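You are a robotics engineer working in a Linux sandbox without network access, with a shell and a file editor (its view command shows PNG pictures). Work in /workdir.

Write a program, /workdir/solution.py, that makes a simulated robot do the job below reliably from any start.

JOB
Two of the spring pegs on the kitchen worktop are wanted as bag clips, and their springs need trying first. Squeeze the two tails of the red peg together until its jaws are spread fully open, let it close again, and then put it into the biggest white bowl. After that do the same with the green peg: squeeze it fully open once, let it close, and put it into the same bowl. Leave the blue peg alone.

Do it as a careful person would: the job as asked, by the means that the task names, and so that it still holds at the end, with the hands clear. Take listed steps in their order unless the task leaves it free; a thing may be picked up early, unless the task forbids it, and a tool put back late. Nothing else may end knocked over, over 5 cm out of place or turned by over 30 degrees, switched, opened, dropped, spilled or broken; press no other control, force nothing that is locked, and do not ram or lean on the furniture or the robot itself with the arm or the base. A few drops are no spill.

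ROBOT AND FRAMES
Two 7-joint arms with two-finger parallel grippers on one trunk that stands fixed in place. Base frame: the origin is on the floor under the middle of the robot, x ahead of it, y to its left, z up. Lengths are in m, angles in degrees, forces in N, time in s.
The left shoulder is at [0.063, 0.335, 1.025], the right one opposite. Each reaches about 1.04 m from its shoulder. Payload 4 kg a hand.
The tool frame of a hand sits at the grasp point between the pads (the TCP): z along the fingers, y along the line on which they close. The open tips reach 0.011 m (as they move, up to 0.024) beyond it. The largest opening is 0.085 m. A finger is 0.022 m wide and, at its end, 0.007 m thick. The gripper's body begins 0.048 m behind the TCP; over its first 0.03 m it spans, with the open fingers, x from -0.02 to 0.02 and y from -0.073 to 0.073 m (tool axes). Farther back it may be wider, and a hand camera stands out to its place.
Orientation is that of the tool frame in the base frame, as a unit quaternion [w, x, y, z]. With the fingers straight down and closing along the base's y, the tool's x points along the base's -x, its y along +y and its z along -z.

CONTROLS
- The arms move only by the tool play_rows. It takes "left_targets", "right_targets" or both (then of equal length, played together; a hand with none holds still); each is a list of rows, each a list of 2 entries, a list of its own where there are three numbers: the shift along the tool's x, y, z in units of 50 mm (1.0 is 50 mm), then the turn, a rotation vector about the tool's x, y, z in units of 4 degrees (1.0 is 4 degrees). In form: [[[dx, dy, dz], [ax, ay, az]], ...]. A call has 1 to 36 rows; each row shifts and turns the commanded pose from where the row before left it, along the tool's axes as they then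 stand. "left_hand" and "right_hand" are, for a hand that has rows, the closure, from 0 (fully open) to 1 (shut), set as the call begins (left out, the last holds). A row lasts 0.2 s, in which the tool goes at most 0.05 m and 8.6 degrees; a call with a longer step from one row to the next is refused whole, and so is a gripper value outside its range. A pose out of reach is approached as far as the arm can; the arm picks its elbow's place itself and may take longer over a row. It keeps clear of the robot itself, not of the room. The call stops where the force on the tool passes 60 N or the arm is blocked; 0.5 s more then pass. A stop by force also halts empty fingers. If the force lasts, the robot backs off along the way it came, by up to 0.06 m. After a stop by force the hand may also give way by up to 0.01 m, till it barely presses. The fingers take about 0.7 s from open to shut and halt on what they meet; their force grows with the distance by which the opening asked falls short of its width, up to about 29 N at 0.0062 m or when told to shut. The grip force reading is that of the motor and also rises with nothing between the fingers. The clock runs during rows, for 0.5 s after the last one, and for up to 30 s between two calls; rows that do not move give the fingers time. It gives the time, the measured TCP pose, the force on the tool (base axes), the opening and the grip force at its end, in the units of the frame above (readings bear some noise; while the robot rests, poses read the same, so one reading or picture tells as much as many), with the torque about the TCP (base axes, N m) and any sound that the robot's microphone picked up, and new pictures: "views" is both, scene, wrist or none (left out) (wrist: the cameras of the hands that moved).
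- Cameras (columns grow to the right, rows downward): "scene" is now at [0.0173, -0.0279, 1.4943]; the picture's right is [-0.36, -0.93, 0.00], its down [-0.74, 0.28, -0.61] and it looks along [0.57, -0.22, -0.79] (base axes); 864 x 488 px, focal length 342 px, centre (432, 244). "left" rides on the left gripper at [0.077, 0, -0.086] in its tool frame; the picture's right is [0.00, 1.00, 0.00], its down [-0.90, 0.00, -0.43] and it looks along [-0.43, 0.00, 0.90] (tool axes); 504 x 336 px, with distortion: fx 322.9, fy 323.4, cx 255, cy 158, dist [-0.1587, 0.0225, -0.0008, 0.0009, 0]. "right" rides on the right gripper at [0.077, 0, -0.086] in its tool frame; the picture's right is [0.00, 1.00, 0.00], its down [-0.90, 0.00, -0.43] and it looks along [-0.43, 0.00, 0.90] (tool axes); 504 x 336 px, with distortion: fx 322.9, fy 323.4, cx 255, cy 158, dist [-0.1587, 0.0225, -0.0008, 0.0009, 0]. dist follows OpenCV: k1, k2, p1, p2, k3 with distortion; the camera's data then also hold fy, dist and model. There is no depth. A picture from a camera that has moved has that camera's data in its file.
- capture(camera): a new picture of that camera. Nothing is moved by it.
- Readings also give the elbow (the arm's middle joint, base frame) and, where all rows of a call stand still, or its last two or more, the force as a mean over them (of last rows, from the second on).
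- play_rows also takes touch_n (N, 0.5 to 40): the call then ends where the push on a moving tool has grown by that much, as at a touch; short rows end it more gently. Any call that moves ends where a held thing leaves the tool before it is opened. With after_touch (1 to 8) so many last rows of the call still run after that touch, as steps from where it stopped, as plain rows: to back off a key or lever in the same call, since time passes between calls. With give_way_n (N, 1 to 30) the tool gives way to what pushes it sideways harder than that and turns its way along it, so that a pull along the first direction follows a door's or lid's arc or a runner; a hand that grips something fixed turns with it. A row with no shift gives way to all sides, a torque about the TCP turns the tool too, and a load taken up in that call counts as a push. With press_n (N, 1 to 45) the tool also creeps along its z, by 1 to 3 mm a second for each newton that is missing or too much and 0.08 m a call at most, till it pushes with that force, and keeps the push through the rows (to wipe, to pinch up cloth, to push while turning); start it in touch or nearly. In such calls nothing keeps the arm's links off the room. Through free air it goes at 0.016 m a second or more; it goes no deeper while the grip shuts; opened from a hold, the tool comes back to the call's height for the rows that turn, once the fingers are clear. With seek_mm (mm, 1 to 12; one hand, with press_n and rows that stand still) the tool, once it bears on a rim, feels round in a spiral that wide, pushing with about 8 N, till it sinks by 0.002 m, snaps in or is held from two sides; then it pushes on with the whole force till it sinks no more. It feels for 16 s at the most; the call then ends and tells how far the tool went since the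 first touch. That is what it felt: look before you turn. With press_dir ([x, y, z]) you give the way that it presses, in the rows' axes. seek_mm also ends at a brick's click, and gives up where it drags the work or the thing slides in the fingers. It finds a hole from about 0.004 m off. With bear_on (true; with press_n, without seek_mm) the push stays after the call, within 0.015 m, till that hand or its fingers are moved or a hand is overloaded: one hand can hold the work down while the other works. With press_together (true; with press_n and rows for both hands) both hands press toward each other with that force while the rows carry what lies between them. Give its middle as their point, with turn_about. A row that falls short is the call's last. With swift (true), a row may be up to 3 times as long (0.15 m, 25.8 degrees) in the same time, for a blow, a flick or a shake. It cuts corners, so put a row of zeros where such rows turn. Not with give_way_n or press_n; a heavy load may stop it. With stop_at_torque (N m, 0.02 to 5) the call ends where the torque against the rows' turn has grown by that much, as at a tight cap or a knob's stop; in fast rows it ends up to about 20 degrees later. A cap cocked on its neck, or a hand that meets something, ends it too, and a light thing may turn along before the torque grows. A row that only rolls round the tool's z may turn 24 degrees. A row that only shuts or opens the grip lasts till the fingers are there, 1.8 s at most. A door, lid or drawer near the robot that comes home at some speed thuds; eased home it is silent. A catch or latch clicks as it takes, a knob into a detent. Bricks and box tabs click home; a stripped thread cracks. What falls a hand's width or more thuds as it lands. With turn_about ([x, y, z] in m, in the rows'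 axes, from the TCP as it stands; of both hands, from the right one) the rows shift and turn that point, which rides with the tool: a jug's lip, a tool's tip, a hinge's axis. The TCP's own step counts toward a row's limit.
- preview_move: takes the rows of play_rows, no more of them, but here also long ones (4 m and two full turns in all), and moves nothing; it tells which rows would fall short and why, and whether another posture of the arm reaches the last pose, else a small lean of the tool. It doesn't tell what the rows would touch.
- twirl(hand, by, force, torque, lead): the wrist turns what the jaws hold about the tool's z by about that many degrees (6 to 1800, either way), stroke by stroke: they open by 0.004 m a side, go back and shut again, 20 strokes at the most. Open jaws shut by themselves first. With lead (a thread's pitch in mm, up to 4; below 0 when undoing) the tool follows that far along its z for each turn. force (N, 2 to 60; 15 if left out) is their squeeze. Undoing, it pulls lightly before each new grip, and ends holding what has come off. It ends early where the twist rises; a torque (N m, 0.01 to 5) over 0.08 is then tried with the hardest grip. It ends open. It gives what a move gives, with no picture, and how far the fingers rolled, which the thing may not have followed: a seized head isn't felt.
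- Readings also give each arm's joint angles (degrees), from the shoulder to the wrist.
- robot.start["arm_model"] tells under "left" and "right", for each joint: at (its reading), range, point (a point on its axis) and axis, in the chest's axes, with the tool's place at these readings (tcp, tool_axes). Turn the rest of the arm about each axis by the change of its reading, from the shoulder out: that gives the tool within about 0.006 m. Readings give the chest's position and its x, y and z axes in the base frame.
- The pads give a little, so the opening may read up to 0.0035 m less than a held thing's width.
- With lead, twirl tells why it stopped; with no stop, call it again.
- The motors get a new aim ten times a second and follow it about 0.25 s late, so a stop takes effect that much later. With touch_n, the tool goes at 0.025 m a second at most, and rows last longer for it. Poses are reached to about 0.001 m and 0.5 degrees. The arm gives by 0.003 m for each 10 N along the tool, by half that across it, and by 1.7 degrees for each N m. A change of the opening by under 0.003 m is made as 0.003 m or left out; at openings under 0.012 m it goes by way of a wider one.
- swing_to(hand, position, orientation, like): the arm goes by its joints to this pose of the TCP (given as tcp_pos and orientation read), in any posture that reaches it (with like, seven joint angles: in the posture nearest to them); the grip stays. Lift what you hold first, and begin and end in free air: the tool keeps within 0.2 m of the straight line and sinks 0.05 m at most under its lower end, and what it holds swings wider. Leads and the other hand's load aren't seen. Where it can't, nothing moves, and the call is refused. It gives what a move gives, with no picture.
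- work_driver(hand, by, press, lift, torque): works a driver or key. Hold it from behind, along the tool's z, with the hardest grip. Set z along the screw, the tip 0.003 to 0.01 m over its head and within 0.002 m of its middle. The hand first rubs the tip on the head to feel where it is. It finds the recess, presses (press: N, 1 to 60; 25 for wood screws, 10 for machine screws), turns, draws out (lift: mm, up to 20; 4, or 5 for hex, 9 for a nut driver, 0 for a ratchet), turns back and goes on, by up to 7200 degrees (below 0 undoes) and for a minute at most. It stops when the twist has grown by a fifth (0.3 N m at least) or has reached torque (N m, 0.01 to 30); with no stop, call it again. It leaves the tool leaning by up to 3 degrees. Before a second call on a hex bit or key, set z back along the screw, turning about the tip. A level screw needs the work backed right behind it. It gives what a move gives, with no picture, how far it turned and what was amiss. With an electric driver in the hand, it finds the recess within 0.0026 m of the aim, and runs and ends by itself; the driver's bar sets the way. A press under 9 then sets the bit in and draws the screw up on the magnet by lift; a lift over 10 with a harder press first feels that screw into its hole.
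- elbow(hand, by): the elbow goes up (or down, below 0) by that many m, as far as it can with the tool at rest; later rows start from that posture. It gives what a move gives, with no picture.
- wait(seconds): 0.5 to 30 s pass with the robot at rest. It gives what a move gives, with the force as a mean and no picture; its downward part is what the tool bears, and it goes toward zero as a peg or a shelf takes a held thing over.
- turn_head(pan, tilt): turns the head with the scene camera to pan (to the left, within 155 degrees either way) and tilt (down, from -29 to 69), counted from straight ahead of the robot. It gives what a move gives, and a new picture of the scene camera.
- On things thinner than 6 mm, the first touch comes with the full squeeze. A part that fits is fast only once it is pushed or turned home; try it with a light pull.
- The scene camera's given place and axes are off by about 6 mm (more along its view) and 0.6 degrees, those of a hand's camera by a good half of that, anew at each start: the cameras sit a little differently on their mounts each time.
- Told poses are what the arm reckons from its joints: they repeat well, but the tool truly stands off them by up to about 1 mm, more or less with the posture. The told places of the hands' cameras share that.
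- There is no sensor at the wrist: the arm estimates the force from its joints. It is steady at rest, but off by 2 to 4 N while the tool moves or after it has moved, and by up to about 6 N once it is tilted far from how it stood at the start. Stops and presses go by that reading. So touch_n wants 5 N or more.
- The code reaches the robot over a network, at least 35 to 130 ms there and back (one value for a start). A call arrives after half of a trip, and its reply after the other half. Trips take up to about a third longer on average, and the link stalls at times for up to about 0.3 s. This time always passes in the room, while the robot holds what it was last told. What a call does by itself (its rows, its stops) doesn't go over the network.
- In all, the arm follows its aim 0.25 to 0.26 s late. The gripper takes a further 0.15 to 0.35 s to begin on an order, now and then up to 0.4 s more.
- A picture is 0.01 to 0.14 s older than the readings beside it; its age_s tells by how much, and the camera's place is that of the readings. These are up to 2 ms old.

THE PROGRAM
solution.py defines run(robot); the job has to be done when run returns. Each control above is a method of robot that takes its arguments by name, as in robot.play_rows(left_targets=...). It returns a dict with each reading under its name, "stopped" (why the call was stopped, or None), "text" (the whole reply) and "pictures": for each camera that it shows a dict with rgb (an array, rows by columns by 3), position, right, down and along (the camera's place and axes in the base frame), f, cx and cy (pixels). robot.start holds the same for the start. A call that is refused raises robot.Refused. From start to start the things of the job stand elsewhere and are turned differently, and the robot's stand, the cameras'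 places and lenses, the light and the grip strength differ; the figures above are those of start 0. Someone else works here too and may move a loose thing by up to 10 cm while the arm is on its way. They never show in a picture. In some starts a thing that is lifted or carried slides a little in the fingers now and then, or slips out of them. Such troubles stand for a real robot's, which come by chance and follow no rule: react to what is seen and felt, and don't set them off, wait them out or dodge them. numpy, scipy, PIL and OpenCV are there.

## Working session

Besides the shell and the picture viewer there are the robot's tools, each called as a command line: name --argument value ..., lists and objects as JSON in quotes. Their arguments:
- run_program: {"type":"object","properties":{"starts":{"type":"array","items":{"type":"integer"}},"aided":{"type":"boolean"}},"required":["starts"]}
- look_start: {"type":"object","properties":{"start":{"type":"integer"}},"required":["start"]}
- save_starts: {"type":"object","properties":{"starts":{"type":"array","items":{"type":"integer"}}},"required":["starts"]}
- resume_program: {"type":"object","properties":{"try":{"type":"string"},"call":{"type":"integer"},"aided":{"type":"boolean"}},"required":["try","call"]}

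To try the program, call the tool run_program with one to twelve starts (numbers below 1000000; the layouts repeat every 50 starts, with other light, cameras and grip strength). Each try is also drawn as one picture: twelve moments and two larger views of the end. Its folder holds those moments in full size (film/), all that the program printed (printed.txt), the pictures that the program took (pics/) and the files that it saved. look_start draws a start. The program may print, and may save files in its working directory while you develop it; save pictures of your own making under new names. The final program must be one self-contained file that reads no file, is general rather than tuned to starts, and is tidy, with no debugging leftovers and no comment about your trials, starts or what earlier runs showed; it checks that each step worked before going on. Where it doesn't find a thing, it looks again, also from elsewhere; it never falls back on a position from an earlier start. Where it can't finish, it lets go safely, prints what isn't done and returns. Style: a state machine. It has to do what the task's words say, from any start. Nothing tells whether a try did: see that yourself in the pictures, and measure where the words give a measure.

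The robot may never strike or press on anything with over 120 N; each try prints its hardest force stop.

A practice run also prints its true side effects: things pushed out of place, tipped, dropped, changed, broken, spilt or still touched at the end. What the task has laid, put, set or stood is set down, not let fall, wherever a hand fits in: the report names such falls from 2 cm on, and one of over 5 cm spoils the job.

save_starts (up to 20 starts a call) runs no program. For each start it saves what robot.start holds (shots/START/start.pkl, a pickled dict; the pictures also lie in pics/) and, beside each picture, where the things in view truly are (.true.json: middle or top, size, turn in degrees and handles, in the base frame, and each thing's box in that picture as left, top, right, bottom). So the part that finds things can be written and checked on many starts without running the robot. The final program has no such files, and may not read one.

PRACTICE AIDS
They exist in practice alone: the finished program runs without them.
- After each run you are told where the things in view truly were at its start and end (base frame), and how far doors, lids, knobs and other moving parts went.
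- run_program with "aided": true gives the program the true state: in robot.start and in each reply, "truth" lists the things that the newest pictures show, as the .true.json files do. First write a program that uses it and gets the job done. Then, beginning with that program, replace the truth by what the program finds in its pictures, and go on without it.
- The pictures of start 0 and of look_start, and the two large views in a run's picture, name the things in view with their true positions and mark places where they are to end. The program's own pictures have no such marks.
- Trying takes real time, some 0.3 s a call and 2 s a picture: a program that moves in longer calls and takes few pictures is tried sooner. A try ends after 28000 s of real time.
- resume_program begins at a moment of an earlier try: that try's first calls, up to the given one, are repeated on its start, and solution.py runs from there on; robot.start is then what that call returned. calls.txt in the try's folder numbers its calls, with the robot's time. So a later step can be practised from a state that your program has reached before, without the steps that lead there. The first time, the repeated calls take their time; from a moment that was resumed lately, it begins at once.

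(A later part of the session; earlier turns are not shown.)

```bash
cd /workdir && wc -l src/*.py && cat build.sh && cat src/a_base.py src/e_plan.py
```

```text
  112 src/a_base.py
  129 src/b_view.py
  124 src/c_pegs.py
  191 src/d_map.py
  287 src/e_plan.py
  119 src/f_arm.py
  373 src/g_job.py
 1335 total
#!/bin/sh
# ./build.sh debug|final
cd /workdir
if [ "$1" = final ]; then cat src/*.py | grep -v '^ *DEBUG(' > solution.py; else cat src/*.py dev/debug.py > solution.py; fi
python3 -m py_compile solution.py && wc -l solution.py
"""Try the springs of the red and the green peg, then put both into the biggest white bowl.

The hand cameras survey the worktop. The pegs and the bowl are fitted with shape models, and
everything else becomes a height map by carving away the space through which bare worktop is
seen. Grasps and paths are chosen against that map. A state machine (class Job) does the steps
and checks each of them before it goes on.

A pose is an array (x, y, z, lean_x, lean_y, spin): the place of the TCP, the lean of the
fingers from straight down toward the base's x and y, and the heading of the tool's x (degrees).
"""
import functools
import itertools
from dataclasses import dataclass, replace

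import cv2
import numpy as np
from scipy import ndimage, optimize
from scipy.spatial.transform import Rotation

WORKTOP_Z = 0.91
UP = np.array([0.0, 0.0, 1.0])
SIDE = {"left": 1, "right": -1}

# A peg is two levers, each a flat piece with this outline. Its x runs from the pivot toward the
# tails. It lies on its side, with the pivot upright, unless a fall has rolled it onto its back.
LEVER = np.array([(-0.0275, 0.0042), (0.0345, 0.0110), (0.0345, 0.0087), (0.002, 0.0), (-0.0275, 0.0)])
PEG_HEIGHT = 0.011
PEG_MIDDLE = 0.0035
FULL_SPREAD = 24.0

# Round things: the colour, radius and height of the top to look for, and the discs (radius,
# height) that the thing fills. White vessels are measured, starting from the sizes listed.
STEAMER = ("grey", 0.112, 0.165), ((0.113, 0.175), (0.08, 0.2), (0.025, 0.22))
BOTTLE = ("yellow", 0.017, 0.169), ((0.029, 0.13), (0.02, 0.175))
VESSEL_SIZES = (0.085, 0.07), (0.042, 0.033), (0.042, 0.085), (0.06, 0.055)
BOWL_FLOOR_RADIUS, BOWL_FLOOR_HEIGHT = 0.03, 0.007
LOW_THINGS, TALL_THINGS = 0.035, 0.42

# The gripper.
FULL_OPENING = 0.085
PAD_HALF_WIDTH = 0.011
PAD_THICKNESS = 0.007
WRIST_BEHIND_TCP = 0.3095

# The left arm; the right one is its mirror image.
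SHOULDER = np.array([0.06, 0.332, 1.025])
UPPER_ARM, FOREARM, WRIST_REACH = 0.4208, 0.3143, 0.726


# ---------------------------------------------------------------------------------- geometry

def heading(degrees):
    return np.array([np.cos(np.radians(degrees)), np.sin(np.radians(degrees)), 0.0])


def wrap(degrees):
    return (degrees + 180.0) % 360.0 - 180.0


def lean_rotation(lean):
    lean = np.radians(lean)
    return Rotation.from_rotvec(np.stack([lean[..., 1], -lean[..., 0], 0 * lean[..., 0]], -1))


def attitude(pose):
    """The tool's rotation at a pose, or at each of an array of poses."""
    pose = np.asarray(pose, float)
    turns = np.stack([np.full_like(pose[..., 5], 180.0), pose[..., 5]], -1)
    return lean_rotation(pose[..., 3:5]) * Rotation.from_euler("xz", turns, degrees=True)


def to_pose(position, rotation):
    fingers = rotation.apply([0, 0, 1])
    angle = np.degrees(np.arccos(np.clip(-fingers[..., 2:], -1, 1)))
    lean = angle * fingers[..., :2] / (np.linalg.norm(fingers[..., :2], axis=-1, keepdims=True) + 1e-12)
    x_axis = lean_rotation(lean).inv().apply(rotation.apply([1, 0, 0]))
    spin = np.degrees(np.arctan2(x_axis[..., 1:2], x_axis[..., :1]))
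    return np.concatenate([position, lean, spin], -1)


def measured_pose(reply, hand):
    w, x, y, z = reply[hand + "_orientation"]
    return to_pose(np.array(reply[hand + "_tcp_pos"], float), Rotation.from_quat([x, y, z, w]))


def tip_reach(opening):
    """How far the fingertips stand beyond the TCP; they swing forward as they close."""
    return np.sqrt(0.0575 ** 2 - (opening / 2 - 0.0057) ** 2) - 0.033


@functools.cache
def hand_balls(opening):
    """The hand and wrist as balls (x, y, z, radius) in the tool's frame."""
    tip, half = tip_reach(opening), opening / 2
    balls = []
    for side in (-1, 1):
        for x in (-0.0075, 0.0, 0.0075):
            balls += [(x, side * (half + 0.0035), tip - back, 0.004) for back in (0.0035, 0.012, 0.022, 0.032)]
            balls += [(0.8 * x, side * (half + 0.0095), tip - back, 0.005) for back in (0.011, 0.021, 0.031)]
        for x in (-0.008, 0.008):
            balls += [(x, side * (half + 0.010), tip - 0.045, 0.012), (x, side * (half / 2 + 0.015), -0.045, 0.012)]
        for part in np.linspace(0, 1, 4):
            balls.append((0, side * ((half + 0.022) * (1 - part) + 0.054 * part),
                          (tip - 0.048) * (1 - part) - 0.066 * part, 0.013))
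        balls.append((0, side * 0.022, -0.075, 0.024))
    balls += [(0, 0, z, 0.040) for z in (-0.115, -0.14, -0.17, -0.20, -0.23)]
    balls += [(0, 0, -0.27, 0.055), (0, 0, -WRIST_BEHIND_TCP, 0.062)]
    balls += [(0.078, 0, -0.097, 0.022), (0.05, 0, -0.11, 0.012)]
    balls += [(0.056, y, -0.149, 0.022) for y in (-0.03, 0.0, 0.03)]
    balls += [(-0.046, y, z, 0.013) for y in (-0.008, 0.008) for z in (-0.091, -0.110)]
    return np.array(balls)



# ------------------------------------------------------------------------------------ planning

TIP_GAP = 0.0003
HOVER = 0.085
TAILS, JAWS = 0.032, -0.011


@dataclass(frozen=True)
class Grip:
    """A way to hold a peg: where along it, and the hand's turn, pitch and roll against it."""
    along: float
    twist: float
    pitch: float
    roll: float = 0.0
    margin: float = 0.006

    def spans(self):
        """The middle and width of the peg between the pads, and how wide the fingers must be open."""
        side = np.c_[np.linspace(*LEVER[:2], 32), np.zeros(32)]
        outline = np.r_[side, side * (1, -1, 1)] - (self.along, 0, 0)
        x, y, _ = Rotation.from_euler("z", -self.twist, degrees=True).apply(outline).T
        swept = PEG_HEIGHT * np.tan(np.radians(self.pitch))
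        y = y[(x > min(0, -swept) - PAD_HALF_WIDTH - 0.003) & (x < max(0, -swept) + PAD_HALF_WIDTH + 0.003)]
        return (y.max() + y.min()) / 2, np.ptp(y)

    @property
    def opening(self):
        return round(min(self.spans[1] + 2 * self.margin, FULL_OPENING), 3)

    @property
    def lengthwise(self):
        return abs(abs(self.twist) - 90) < 45

    @property
    def width(self):
        """About the width at which the fingers come to rest."""
        return 0.06 if self.lengthwise else 0.012

    @property
    def askew(self):
        return (self.twist + 45) % 90 - 45

    @property
    def across(self):
        """A steep pad's corner would pass between the tails, so it is aimed at one of them."""
        return np.copysign(0.005, self.askew) if self.lengthwise and abs(self.pitch) > 20 else 0.0

    @property
    def cost(self):
        """What it is less sure than a straight grip from above, in metres of clearance."""
        toward_tails = self.pitch * np.cos(np.radians(self.twist))
        shallow = self.along < 0 and toward_tails > 15
        return (1e-4 * abs(self.pitch) + 7e-4 * abs(self.roll) + 1.5e-4 * abs(self.askew) + (0.006 - self.margin)
                + 0.003 * self.lengthwise + 0.003 * (shallow or bool(self.across)) + 0.009 * (self.along < JAWS))


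def grip_family(alongs, twists, pitches, rolls, margins):
    twists = [wrap(t + flip) for t in twists for flip in (0, 180)]
    return [Grip(*g) for g in itertools.product(alongs, twists, pitches, rolls, margins)]


SQUEEZE_GRIPS = grip_family([TAILS], [0], range(-45, 46, 5), (-6, 0, 6), (0.006, 0.0035))
BOWL_GRIPS = grip_family([JAWS], [0], range(-45, 46, 5), (-6, 0, 6), (0.006, 0.0035))
EASY_GRIPS = [grip_family([along], [0], range(-30, 31, 10), [0], [0.006]) for along in (TAILS, JAWS)]
ROLLING_GRIPS = grip_family([PEG_MIDDLE], [90], (-20, -10, 0), [0], [0.008])
AWKWARD = range(-30, 31, 10), range(-60, 61, 10), (-12, -6, 0, 6, 12), [0.004]
TAIL_GRIPS = grip_family([TAILS], *AWKWARD)
FETCH_GRIPS = (grip_family([-0.02, JAWS], *AWKWARD)
               + grip_family([PEG_MIDDLE], (75, 82, 90, 98, 105), range(-60, 61, 10), [0], [0.006]))


def grip_poses(peg, grips, floor=0.0):
    """The poses in which the pads' lower edges stand on both sides of the peg, just over the floor."""
    along, across, twist, pitch, roll, middle, opening, width = np.array(
        [(g.along, g.across, g.twist, g.pitch, g.roll, g.spans[0], g.opening, g.width) for g in grips]).T
    turns = np.c_[peg.yaw + twist, roll, -pitch]
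    rotation = Rotation.from_euler("ZXY", turns, degrees=True) * Rotation.from_euler("x", np.pi)
    x_axis, y_axis, z_axis = np.moveaxis(rotation.as_matrix(), -1, 0)
    x, back = np.meshgrid(np.linspace(-PAD_HALF_WIDTH, PAD_HALF_WIDTH, 12), np.linspace(0, 0.024, 13))
    pad = x.reshape(-1, 1, 1) * x_axis + (tip_reach(width) - back.reshape(-1, 1))[..., None] * z_axis
    lowest = pad[..., 2].min(0)
    biting = (pad[..., 2] < lowest + PEG_HEIGHT - TIP_GAP)[..., None]
    position = peg.place(np.c_[along, across, 0 * along]) - (pad * biting).sum(0) / biting.sum(0)
    position -= middle[:, None] * y_axis
    dip = np.max([abs(y_axis[:, 2]) * (w / 2 + PAD_THICKNESS) - z_axis[:, 2] * (tip_reach(w) - tip_reach(width))
                  for w in (opening, width)], 0)
    position[:, 2] = WORKTOP_Z + floor + TIP_GAP - lowest + dip
    return to_pose(position, rotation)


def arm_points(hand, poses):
    """Where the shoulder, elbow and wrist are at these poses, with the elbow up."""
    shoulder = SHOULDER * (1, SIDE[hand], 1)
    wrist = poses[..., :3] - attitude(poses).apply([0, 0, WRIST_BEHIND_TCP])
    span = np.linalg.norm(wrist - shoulder, axis=-1, keepdims=True)
    outward = (wrist - shoulder) / span
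    upward = (UP - outward * outward[..., 2:]) / np.sqrt(1 - outward[..., 2:] ** 2)
    along = np.minimum((span ** 2 + UPPER_ARM ** 2 - FOREARM ** 2) / (2 * span), UPPER_ARM)
    return shoulder, shoulder + along * outward + np.sqrt(UPPER_ARM ** 2 - along ** 2) * upward, wrist


def wrist_roll(hand, poses):
    """The tool's spin from the arm's own heading."""
    away = poses[..., :2] - SHOULDER[:2] * (1, SIDE[hand])
    return abs(poses[..., 5] - np.degrees(np.arctan2(away[..., 1], away[..., 0])))


def reachable(hand, poses):
    shoulder, elbow, wrist = arm_points(hand, poses)
    bend = ((wrist - elbow) * (poses[..., :3] - wrist)).sum(-1) / (FOREARM * WRIST_BEHIND_TCP)
    return ((np.linalg.norm(wrist - shoulder, axis=-1) <= WRIST_REACH) & (bend > np.cos(np.radians(110)))
            & (wrist[..., 0] > 0.28) & (SIDE[hand] * wrist[..., 1] > -0.2) & (wrist_roll(hand, poses) < 125))


def leant_to_reach(hand, poses):
    """The poses, with the fingers leant away from the shoulder as far as the arm's reach demands."""
    poses = np.array(poses, float)
    for _ in range(25):
        shoulder, _, wrist = arm_points(hand, poses)
        far = np.linalg.norm(wrist - shoulder, axis=-1, keepdims=True) > WRIST_REACH - 0.001
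        if not far.any():
            break
        poses[..., 3:5] += 2.5 * far * (wrist - shoulder)[..., :2] / WRIST_REACH
    return poses


def clearance(obstacles, hand, poses, opening, load=np.zeros((0, 4))):
    """The least gap round the hand, its load (balls in the tool's frame) and the forearm at each pose."""
    balls = np.r_[hand_balls(opening), load]
    centres = poses[:, None, :3] + np.einsum("nij,bj->nbi", attitude(poses).as_matrix(), balls[:, :3])
    _, elbow, wrist = arm_points(hand, poses)
    forearm = wrist[:, None] + np.linspace(0.2, 1, 5)[:, None] * (elbow - wrist)[:, None]
    centres, radii = np.concatenate([centres, forearm], 1), np.r_[balls[:, 3], np.full(5, 0.06)]
    over_worktop = (centres[..., 2] - WORKTOP_Z - radii)[:, radii > 0.01]
    return np.minimum((obstacles.distance(centres) - radii).min(1), over_worktop.min(1))


def backed_off(hand, poses, slant, distance):
    """The poses drawn back, straight up (slant=0), along the fingers (slant=1) or in between."""
    poses = np.array(poses, float)
    way = (1 - slant) * UP - slant * attitude(poses).apply([0, 0, 1])
    poses[..., :3] += way / np.linalg.norm(way, axis=-1, keepdims=True) * distance
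    return leant_to_reach(hand, poses)


@dataclass
class Move:
    """A hand's way down to a peg that lies there or is to lie there."""
    hand: str
    grip: Grip
    peg: Peg
    slant: float
    clearance: float
    worth: float
    floor: float = 0.0

    def pose(self):
        return grip_poses(self.peg, [self.grip], self.floor)[0]

    def hover(self, distance=HOVER):
        return backed_off(self.hand, self.pose(), self.slant, distance)

    def load(self):
        """The held peg as balls in the tool's frame."""
        pose, middles = self.pose(), self.peg.place([(x, 0, PEG_HEIGHT / 2) for x in (-0.022, 0.003, 0.028)])
        return np.c_[attitude(pose).inv().apply(middles - pose[:3]), np.full(3, 0.009)]

    def lifted(self, obstacles):
        """Where to lift the peg to: back along the way down, or aside of that if the peg would brush something."""
        def merit(end):
            poses = np.linspace(self.pose(), end, 9)[1:]
            empty = clearance(obstacles, self.hand, poses, self.grip.opening)
            loaded = clearance(obstacles, self.hand, poses, self.grip.opening, self.load())
            return min(empty.min(), self.clearance, 0.005) + np.minimum(loaded, 0.002).mean()

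        shifts = [np.zeros(6)] + [np.r_[0.03 * heading(way), 0, 0, 0] for way in range(0, 360, 45)]
        return max(leant_to_reach(self.hand, self.hover() + shifts), key=merit)

    def resembles(self, other):
        mine, its = self.grip, other.grip
        return (self.hand == other.hand and mine.along == its.along and abs(wrap(mine.twist - its.twist)) < 15
                and abs(mine.pitch - its.pitch) < 12 and self.peg.shift_from(other.peg) < 0.01)


def moves_to(obstacles, hand, peg, grips, floor=0.0):
    """The ways in which the hand can come down to the peg with one of these grips, the best first."""
    poses = grip_poses(peg, grips, floor)
    costs = np.array([g.cost for g in grips]) + 5e-5 * np.maximum(wrist_roll(hand, poses) - 60, 0)
    openings = np.array([g.opening for g in grips])

    def gaps(poses, chosen):
        result = np.full(len(poses), -1.0)
        chosen = chosen & reachable(hand, poses)
        for opening in np.unique(openings[chosen]):
            alike = chosen & (openings == opening)
            result[alike] = clearance(obstacles, hand, poses[alike], opening)
        return result

    at_peg = gaps(poses, np.ones(len(grips), bool))
    worth = np.minimum(at_peg, 0.02) - costs
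    promising = (at_peg > -0.01) & (worth >= np.sort(worth)[-150:][0])
    moves = []
    for slant in (1.0, 0.5, 0.0):
        hovers = backed_off(hand, poses, slant, HOVER)
        on_the_way = [gaps(poses + part * (hovers - poses), promising) for part in (0.15, 0.35, 0.65, 1)]
        least = np.min([at_peg, *on_the_way], 0)
        moves += [Move(hand, grips[i], peg, slant, least[i], min(least[i], 0.02) - costs[i] + 2e-4 * slant, floor)
                  for i in np.flatnonzero(promising & (least > -0.01))]
    return sorted(moves, key=lambda move: -move.worth)


def both_hands(obstacles, peg, grips):
    return [move for hand in SIDE for move in moves_to(obstacles, hand, peg, grips)]


def set_downs(obstacles, hand, grips, middle, floor=0.0):
    """The ways to lay a peg that is held in one of these grips with its middle there, the best first."""
    pegs = [Peg(middle - PEG_MIDDLE * heading(yaw)[:2], yaw) for yaw in range(-180, 180, 20)]
    moves = [move for peg in pegs for move in moves_to(obstacles, hand, peg, grips, floor) if move.clearance > 0.003]
    return sorted(moves, key=lambda move: -move.worth)


def free_place(room, hand, grip):
    """A way to lay a held peg on an open stretch of worktop, where it is easy to squeeze and take; or None."""
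    obstacles = room.obstacles()
    free = np.minimum(obstacles.plans[..., 0], ndimage.distance_transform_edt(room.worktop) * CELL)
    far = room.bowl.radii() + 2 * abs(GRID[..., 0] - GRID[room.worktop, 0].min() - 0.13)
    merit = np.minimum(free, 0.06) + 0.5 * np.minimum(obstacles.distance(level(0.05)), 0.09) - 0.1 * far
    merit[free < 0.042] = -np.inf
    best, most = None, -np.inf
    for _ in range(6):
        if most > 0.045 or merit.max() == -np.inf:
            break
        middle = GRID[np.unravel_index(merit.argmax(), merit.shape)]
        merit[np.linalg.norm(GRID - middle, axis=-1) < 0.04] = -np.inf
        downs = {move.peg.yaw: move for move in reversed(set_downs(obstacles, hand, [grip], middle))}
        for down in downs.values():
            worth = down.worth + sum(max((m.worth for m in both_hands(obstacles, down.peg, grips)), default=-0.03)
                                     for grips in EASY_GRIPS)
            if worth > most:
                best, most = down, worth
    return best


def stepped(waypoints, step, turn=8):
    """Poses along the straight legs between the waypoints, at most a step and a turn apart."""
    poses = [waypoints[0]]
    for a, b in zip(waypoints, waypoints[1:]):
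        change = b - a
        count = max(np.linalg.norm(change[:3]) / step, (np.linalg.norm(change[3:5]) + abs(change[5])) / turn, 1)
        poses += list(np.linspace(a, b, int(np.ceil(count)) + 1)[1:])
    return np.array(poses)


def find_route(obstacles, hand, start, goal, opening, load=np.zeros((0, 4))):
    """Waypoints from start to goal: as low a way as stays well clear of everything, or None.

    An empty hand may go round by the front of the worktop; a load stays over it.
    """
    def raised(pose, slant, height):
        rise = (1 - slant) - slant * attitude(pose).apply([0, 0, 1])[2]
        return backed_off(hand, pose, slant, max(WORKTOP_Z + height - pose[2], 0) / rise)

    def in_front(pose):
        return leant_to_reach(hand, np.r_[min(pose[0], 0.46), pose[1:]])

    routes = [[start, goal]]
    detours = (False,) if len(load) else (False, True)
    for height, detour, out, into in itertools.product((0.12, 0.16, 0.21, 0.26, 0.31), detours, (0, 1), (1, 0)):
        up, down = raised(start, out, height), raised(goal, into, height)
        routes.append([start, up] + [in_front(up), in_front(down)] * detour + [down, goal])
    ends = clearance(obstacles, hand, np.array([start, goal]), opening, load)
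    best, most = None, -0.012
    for route in routes:
        poses = stepped(route, 0.01)
        far = np.linalg.norm(poses[:, None, :3] - [start[:3], goal[:3]], axis=-1)
        wanted = np.minimum((ends - 0.003 + 0.15 * far).min(1), 0.025)
        gaps = clearance(obstacles, hand, poses, opening, load)
        spare = (gaps - wanted).min()
        if spare >= 0:
            return route[1:]
        if spare > most and gaps.min() > min(ends.min() - 0.002, 0.004):
            best, most = route[1:], spare
    return best
```

```bash
cd /workdir && cat src/g_job.py
```

```text
# ------------------------------------------------------------------------------------- the job

ORDER = ("red", "green")
ROOMY, TIGHTEST = 0.007, -0.006     # clearances round the hand
SQUEEZED_WIDTH = 0.005, 0.0115      # the fingers' opening with both tails together
HALF_SQUEEZED_WIDTH = 0.014
BOWL_HOVER = 0.11
MOST_STEPS, MOST_SETBACKS = 120, 7


class Job:
    """The state machine. Each state does one step, checks it and returns the next state."""

    def __init__(self, robot):
        self.robot = robot
        self.arms = {hand: Arm(robot, hand) for hand in SIDE}
        self.room = None
        self.view = None            # the last close look
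        self.squeezed, self.delivered = set(), set()
        self.laid = {}              # how the pegs were laid in the bowl
        self.move = None            # the way down to the peg in hand or about to be taken
        self.next_step = None       # the state that this move is for
        self.holding = False
        self.failed = []            # moves that did not work
        self.just_surveyed = False
        self.setbacks = 0           # surveys since the last step that brought the job on

    @property
    def colour(self):
        """The peg whose turn it is."""
        return next((colour for colour in ORDER if colour not in self.delivered), None)

    @property
    def arm(self):
        return self.arms[self.move.hand]

    def run(self):
        state = self.get_ready
        for _ in range(MOST_STEPS):
            try:
                DEBUG(self, state.__name__)
                state = state()
            except (Trouble, self.robot.Refused) as trouble:
                print("Trouble:", trouble)
                state = self.survey if state == self.recover else self.recover
            if state is None:
                break
        self.wind_up()

    # States

    def get_ready(self):
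        for arm in self.arms.values():
            arm.swing_to_park()
        return self.survey

    def survey(self):
        """Map the worktop, each time from other places, until the peg and the bowl are found."""
        if self.setbacks > MOST_SETBACKS:
            return None
        shift = LOOKOUT_SHIFTS[self.setbacks % len(LOOKOUT_SHIFTS)]
        self.setbacks += 1
        self.park()
        views = [view for arm in self.arms.values() for view in arm.tour(shift)]
        room = Room(views)
        DEBUG(self, "room", room, views)
        if not room.complete:
            return self.survey
        self.room, self.just_surveyed = room, True
        for colour in self.squeezed:
            if sum(room.in_bowl(view, colour) for view in views) >= 2:
                self.delivered.add(colour)
                room.pegs[colour] = None
            elif room.pegs[colour]:
                self.delivered.discard(colour)
        return self.choose

    def choose(self):
        """Plan the peg's next step where it lies or, if there is no room for that, its move to a free place."""
        if self.colour is None:
            return None
        peg = self.room.pegs[self.colour]
        if peg is None:
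            return self.survey
        obstacles = self.room.obstacles(self.colour)
        to_squeeze = self.colour not in self.squeezed
        if not to_squeeze:
            options = self.offer(self.bowl_moves(obstacles, peg), self.put_in_bowl)
        elif peg.on_back:
            options = self.offer(both_hands(obstacles, peg, ROLLING_GRIPS), self.roll_over)
        else:
            options = self.offer(self.squeeze_moves(obstacles, peg), self.squeeze)
        roomy = [(move, step) for move, step in options if move.clearance >= ROOMY]
        if not roomy:
            options += self.offer(both_hands(obstacles, peg, FETCH_GRIPS), self.put_aside, handicap=0.002)
            step = self.squeeze if to_squeeze and not peg.on_back else self.put_aside
            options += self.offer(both_hands(obstacles, peg, TAIL_GRIPS), step, handicap=0.006 if to_squeeze else 0.015)
        if not options:
            self.failed.clear()
            raise Trouble(f"no way to get at the {self.colour} peg")
        self.move, self.next_step = max(roomy or options, key=lambda option: option[0].worth)
        DEBUG(self, "move", self.move, self.next_step.__name__)
        return self.approach

    def approach(self):
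        """Go to just short of the peg and look at it closely."""
        self.park(but=self.arm)
        self.travel(self.arm, self.move.hover(), self.move.grip.opening)
        if not self.look():
            return self.survey
        peg = self.room.pegs[self.colour]
        if peg.shift_from(self.move.peg) > 0.006:
            return self.choose
        self.move.peg = peg
        return self.reach_down

    def reach_down(self):
        """Lower the open fingers round the peg and see that it is between them."""
        self.just_surveyed = False
        left = self.arm.feel(self.move.pose(), force=8)
        DEBUG(self, "down", left, self.arm.reply["stopped"])
        if left > 0.003:
            self.reject("the fingers met something on the way down")
        if not self.looks_between_fingers():
            self.reject(f"the {self.colour} peg is not between the fingers")
        return self.squeeze if self.next_step == self.squeeze else self.pick_up

    def squeeze(self):
        """Squeeze the tails together; their width and, where they show, the jaws tell that it is fully open."""
        self.arm.grip(0.0)
        if not (SQUEEZED_WIDTH[0] < self.arm.width < SQUEEZED_WIDTH[1] and self.jaws_look_open()):
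            self.reject(f"the {self.colour} peg did not open fully")
        self.squeezed.add(self.colour)
        self.setbacks = 0
        if self.move.grip.askew or self.boxed_in():
            self.next_step = self.put_aside
            return self.lift
        return self.let_close

    def let_close(self):
        self.arm.grip(self.move.grip.opening)
        self.arm.go([self.move.hover()], step=0.01)
        return self.check_closed

    def check_closed(self):
        """The peg is found again only if it has the shape of a shut one."""
        return self.choose if self.look() else self.survey

    def pick_up(self):
        """Close the fingers; tails whose spring has been tried are pressed only half way."""
        grip = self.move.grip
        by_tails = grip.along == TAILS and not self.move.peg.on_back
        self.arm.grip(HALF_SQUEEZED_WIDTH if by_tails else max(grip.width - 0.012, 0.0))
        DEBUG(self, "gripped", self.arm.width, self.arm.reply[self.arm.hand + "_grip_force"])
        if not self.arm.holds(grip.width):
            self.reject(f"the fingers did not get hold of the {self.colour} peg")
        return self.lift

    def lift(self):
        self.holding = True
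        self.room.pegs[self.colour] = None
        DEBUG(self, "lifted", (self.move.lifted(self.room.obstacles()) - self.move.hover()).round(3).tolist())
        self.arm.go([self.move.lifted(self.room.obstacles())], step=0.01)
        self.check_hold()
        return self.next_step

    def put_in_bowl(self):
        grip, bowl = self.move.grip, self.room.bowl
        grips = [replace(grip, pitch=grip.pitch + tilt, roll=0, margin=0.008) for tilt in range(-15, 16, 5)]
        moves = set_downs(self.room.obstacles(), self.move.hand, grips, bowl.centre, BOWL_FLOOR_HEIGHT)
        if not moves:
            return self.put_aside
        move = max(moves, key=lambda m: m.worth - 2e-4 * abs(m.grip.pitch - grip.pitch) - 0.002 * self.covers(m.peg))
        DEBUG(self, "move", move, "down")
        self.carry(move.hover(BOWL_HOVER))
        if not self.look(strict=False):
            raise Trouble("the bowl is not where it was")
        if self.room.bowl is not bowl or not self.lay_down(move, BOWL_HOVER):
            return self.put_in_bowl
        self.laid[self.colour] = move.peg
        return self.check_bowl

    def check_bowl(self):
        """See that this peg lies in the bowl, and the one before it too."""
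        if not (self.look(strict=False) and self.room.in_bowl(self.view, self.colour)):
            return self.survey
        self.delivered.add(self.colour)
        self.setbacks = 0
        return self.choose if all(self.room.in_bowl(self.view, colour) for colour in self.delivered) else self.survey

    def put_aside(self, tilts=(0, -15, 15)):
        """Lay the peg on a free place where its next step is easy, tilted by the first angle that will do."""
        grip = self.move.grip
        grip = replace(grip, twist=grip.twist - grip.askew * (not grip.lengthwise), roll=0, margin=0.008)
        places = (free_place(self.room, self.move.hand, replace(grip, pitch=grip.pitch + tilt)) for tilt in tilts)
        move = next(filter(None, places), None)
        if move is None:
            self.reject(f"no free place for the {self.colour} peg")
        DEBUG(self, "move", move, "aside")
        self.carry(move.hover())
        agrees = self.look()
        if clearance(self.room.obstacles(), move.hand, move.pose()[None], move.grip.opening)[0] < 0.003:
            return self.next_step
        if not self.lay_down(move, HOVER):
            raise Trouble("something is in the way on the free place")
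        self.room.pegs[self.colour] = replace(move.peg, on_back=self.move.peg.on_back and 0 in tilts)
        return self.choose if self.look() and agrees else self.survey

    def roll_over(self):
        """Lay a peg that is held by its ends down again, rolled so far that it settles on its side."""
        return self.put_aside(tilts=(60, 45))

    def recover(self):
        """Lay back a peg that is still in the hand, draw the hand away and look at everything anew."""
        if self.room is None:
            return self.get_ready
        if self.move:
            self.let_go()
        return self.survey

    def wind_up(self):
        for step in (self.let_go, self.park) if self.move else ():
            try:
                step()
            except (Trouble, self.robot.Refused) as trouble:
                print("Trouble:", trouble)
        for colour in ORDER:
            if colour not in self.squeezed:
                print(f"Not done: the {colour} peg has not been squeezed open.")
            if colour not in self.delivered:
                print(f"Not done: the {colour} peg is not in the bowl.")

    # Choosing

    def offer(self, moves, step, handicap=0.0):
        """Pair with a step those of the moves that fit in and have not failed before."""
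        return [(replace(move, worth=move.worth - handicap), step) for move in moves
                if move.clearance > TIGHTEST and not any(move.resembles(other) for other in self.failed)]

    def reject(self, why):
        self.failed.append(self.move)
        raise Trouble(why)

    def squeeze_moves(self, obstacles, peg):
        """Ways to squeeze the peg; those that leave its jaws in the camera's view count for more."""
        return [replace(move, worth=move.worth - 0.004 * (move.grip.twist == 0))
                for move in both_hands(obstacles, peg, SQUEEZE_GRIPS)]

    def covers(self, peg):
        """Whether a peg laid like this would lie along the other one in the bowl, and hide it."""
        return any(abs(heading(peg.yaw - other.yaw)[1]) < 0.6 for other in self.laid.values())

    def boxed_in(self):
        """Whether the peg, if let go here, could be taken again by its tails only."""
        moves = both_hands(self.room.obstacles(self.colour), self.move.peg, FETCH_GRIPS)
        return all(move.clearance < ROOMY for move in moves)

    def bowl_moves(self, obstacles, peg):
        """Ways to take the peg by its jaws from which it can be laid nearly level in the bowl."""
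        moves = []
        grips = [g for g in BOWL_GRIPS if g.roll == 0 and g.margin == 0.006]
        for hand in SIDE:
            downs = {}
            for down in reversed(set_downs(obstacles, hand, grips, self.room.bowl.centre, BOWL_FLOOR_HEIGHT)):
                downs[down.grip.twist, down.grip.pitch] = down.worth
            for move in moves_to(obstacles, hand, peg, BOWL_GRIPS):
                worths = [downs[key] - 2e-4 * abs(tilt) for tilt in range(-10, 11, 5)
                          if (key := (move.grip.twist, move.grip.pitch + tilt)) in downs]
                if worths:
                    moves.append(replace(move, worth=move.worth + max(worths) - 0.02))
        return moves

    # Looking

    def look(self, strict=True):
        """Bring the map up to date from the hand's camera. False if it takes a new survey."""
        room, view = self.room, self.arm.view()
        DEBUG(self, "keep")
        self.view, agrees = view, True
        if view.lookup(view.unhidden, room.bowl.ring()).mean() > 0.3:
            bowl = fit_rim([view], "white", room.bowl, free=2)
            if bowl.fit < 0.5:
                bowl = find_rim([view], "white", bowl.radius, bowl.height, room.bowl.radii() < 0.13)
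            agrees = bowl.fit > 0.5
            if agrees and np.linalg.norm(bowl.centre - room.bowl.centre) > 0.007:
                room.bowl = bowl
        in_sight = room.in_sight(view)
        for colour, peg in room.pegs.items():
            if peg:
                seen = refind_peg(view, colour, peg, in_sight)
                room.pegs[colour] = seen or peg
                agrees &= bool(seen) or colour != self.colour
        surprises = room.surprises(view, in_sight)
        DEBUG(self, "look", view, agrees, surprises, in_sight)
        if strict and surprises.sum() > 25:
            room.heights = np.maximum(room.heights, surprises * LOW_THINGS)
            return agrees and self.just_surveyed
        return agrees

    def close_up(self):
        view = self.arm.view()
        return PegPatch(view, self.colour, self.move.peg.pivot, self.room.in_sight(view))

    def looks_between_fingers(self):
        """False if the picture shows the place between the fingers, and the peg is not there."""
        patch = self.close_up()
        peg = fit_peg(patch, self.move.peg)
        DEBUG(self, "patch", "between", peg, patch)
        hidden = patch.compare(self.move.peg)[1] < 0.3
        return hidden or (peg.fit > 0.55 and peg.shift_from(self.move.peg) < 0.008)

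    def jaws_look_open(self):
        """False if the picture shows the jaws of the peg between the fingers, and they are not spread."""
        patch = self.close_up()
        peg = fit_peg(patch, replace(self.move.peg, spread=0.7 * FULL_SPREAD), free=4)
        DEBUG(self, "patch", "spread", peg, patch)
        hidden = patch.compare(peg)[1] < 0.7 or self.move.grip.askew != 0
        return hidden or peg.spread > 0.6 * FULL_SPREAD

    # Moving

    def travel(self, arm, goal, opening=None, load=np.zeros((0, 4))):
        """Move the hand to the goal round the obstacles; its opening is set on the way, if one is given."""
        widest = round(max(arm.width, opening or 0), 3)
        route = find_route(self.room.obstacles(), arm.hand, arm.pose, goal, widest, load)
        if route is None or not arm.can_follow(route):
            self.failed += [self.move] if self.move else []
            raise Trouble(f"no way there for the {arm.hand} hand")
        DEBUG(self, "route", route)
        for leg in arm.legs(route, 0.025):
            arm.go(leg, step=0.03, opening=opening)

    def park(self, but=None):
        for arm in self.arms.values():
            if arm is not but and not arm.parked():
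                self.travel(arm, arm.own(PARK))

    def check_hold(self):
        if not self.arm.holds(self.move.grip.width):
            raise Trouble(f"the {self.colour} peg is no longer in the hand")

    def carry(self, goal):
        self.travel(self.arm, goal, load=self.move.load())
        self.check_hold()

    def lay_down(self, move, hover):
        """Lower the peg to a touch and let go. False if the touch came far too soon: then it stays in the hand."""
        left = self.arm.feel(move.pose(), force=6)
        DEBUG(self, "down", left, self.arm.reply["stopped"], self.arm.width)
        slipped = not self.arm.holds(move.grip.width)
        if slipped:
            print(f"Trouble: the {self.colour} peg slipped out of the fingers on the way down")
        if slipped or left < 0.028:
            self.arm.release(move.grip.opening)
            self.holding = False
        self.arm.go([move.hover(hover)], step=0.01)
        return not self.holding

    def let_go(self):
        arm, grip = self.arm, self.move.grip
        if self.holding and arm.holds(grip.width):
            self.travel(arm, self.move.hover())
            arm.feel(self.move.pose(), force=6)
        self.holding = False
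        if arm.pose[2] < WORKTOP_Z + 0.07:
            arm.release(grip.opening)
            arm.go([backed_off(arm.hand, arm.pose, self.move.slant, HOVER)], step=0.01)


def run(robot):
    Job(robot).run()
```

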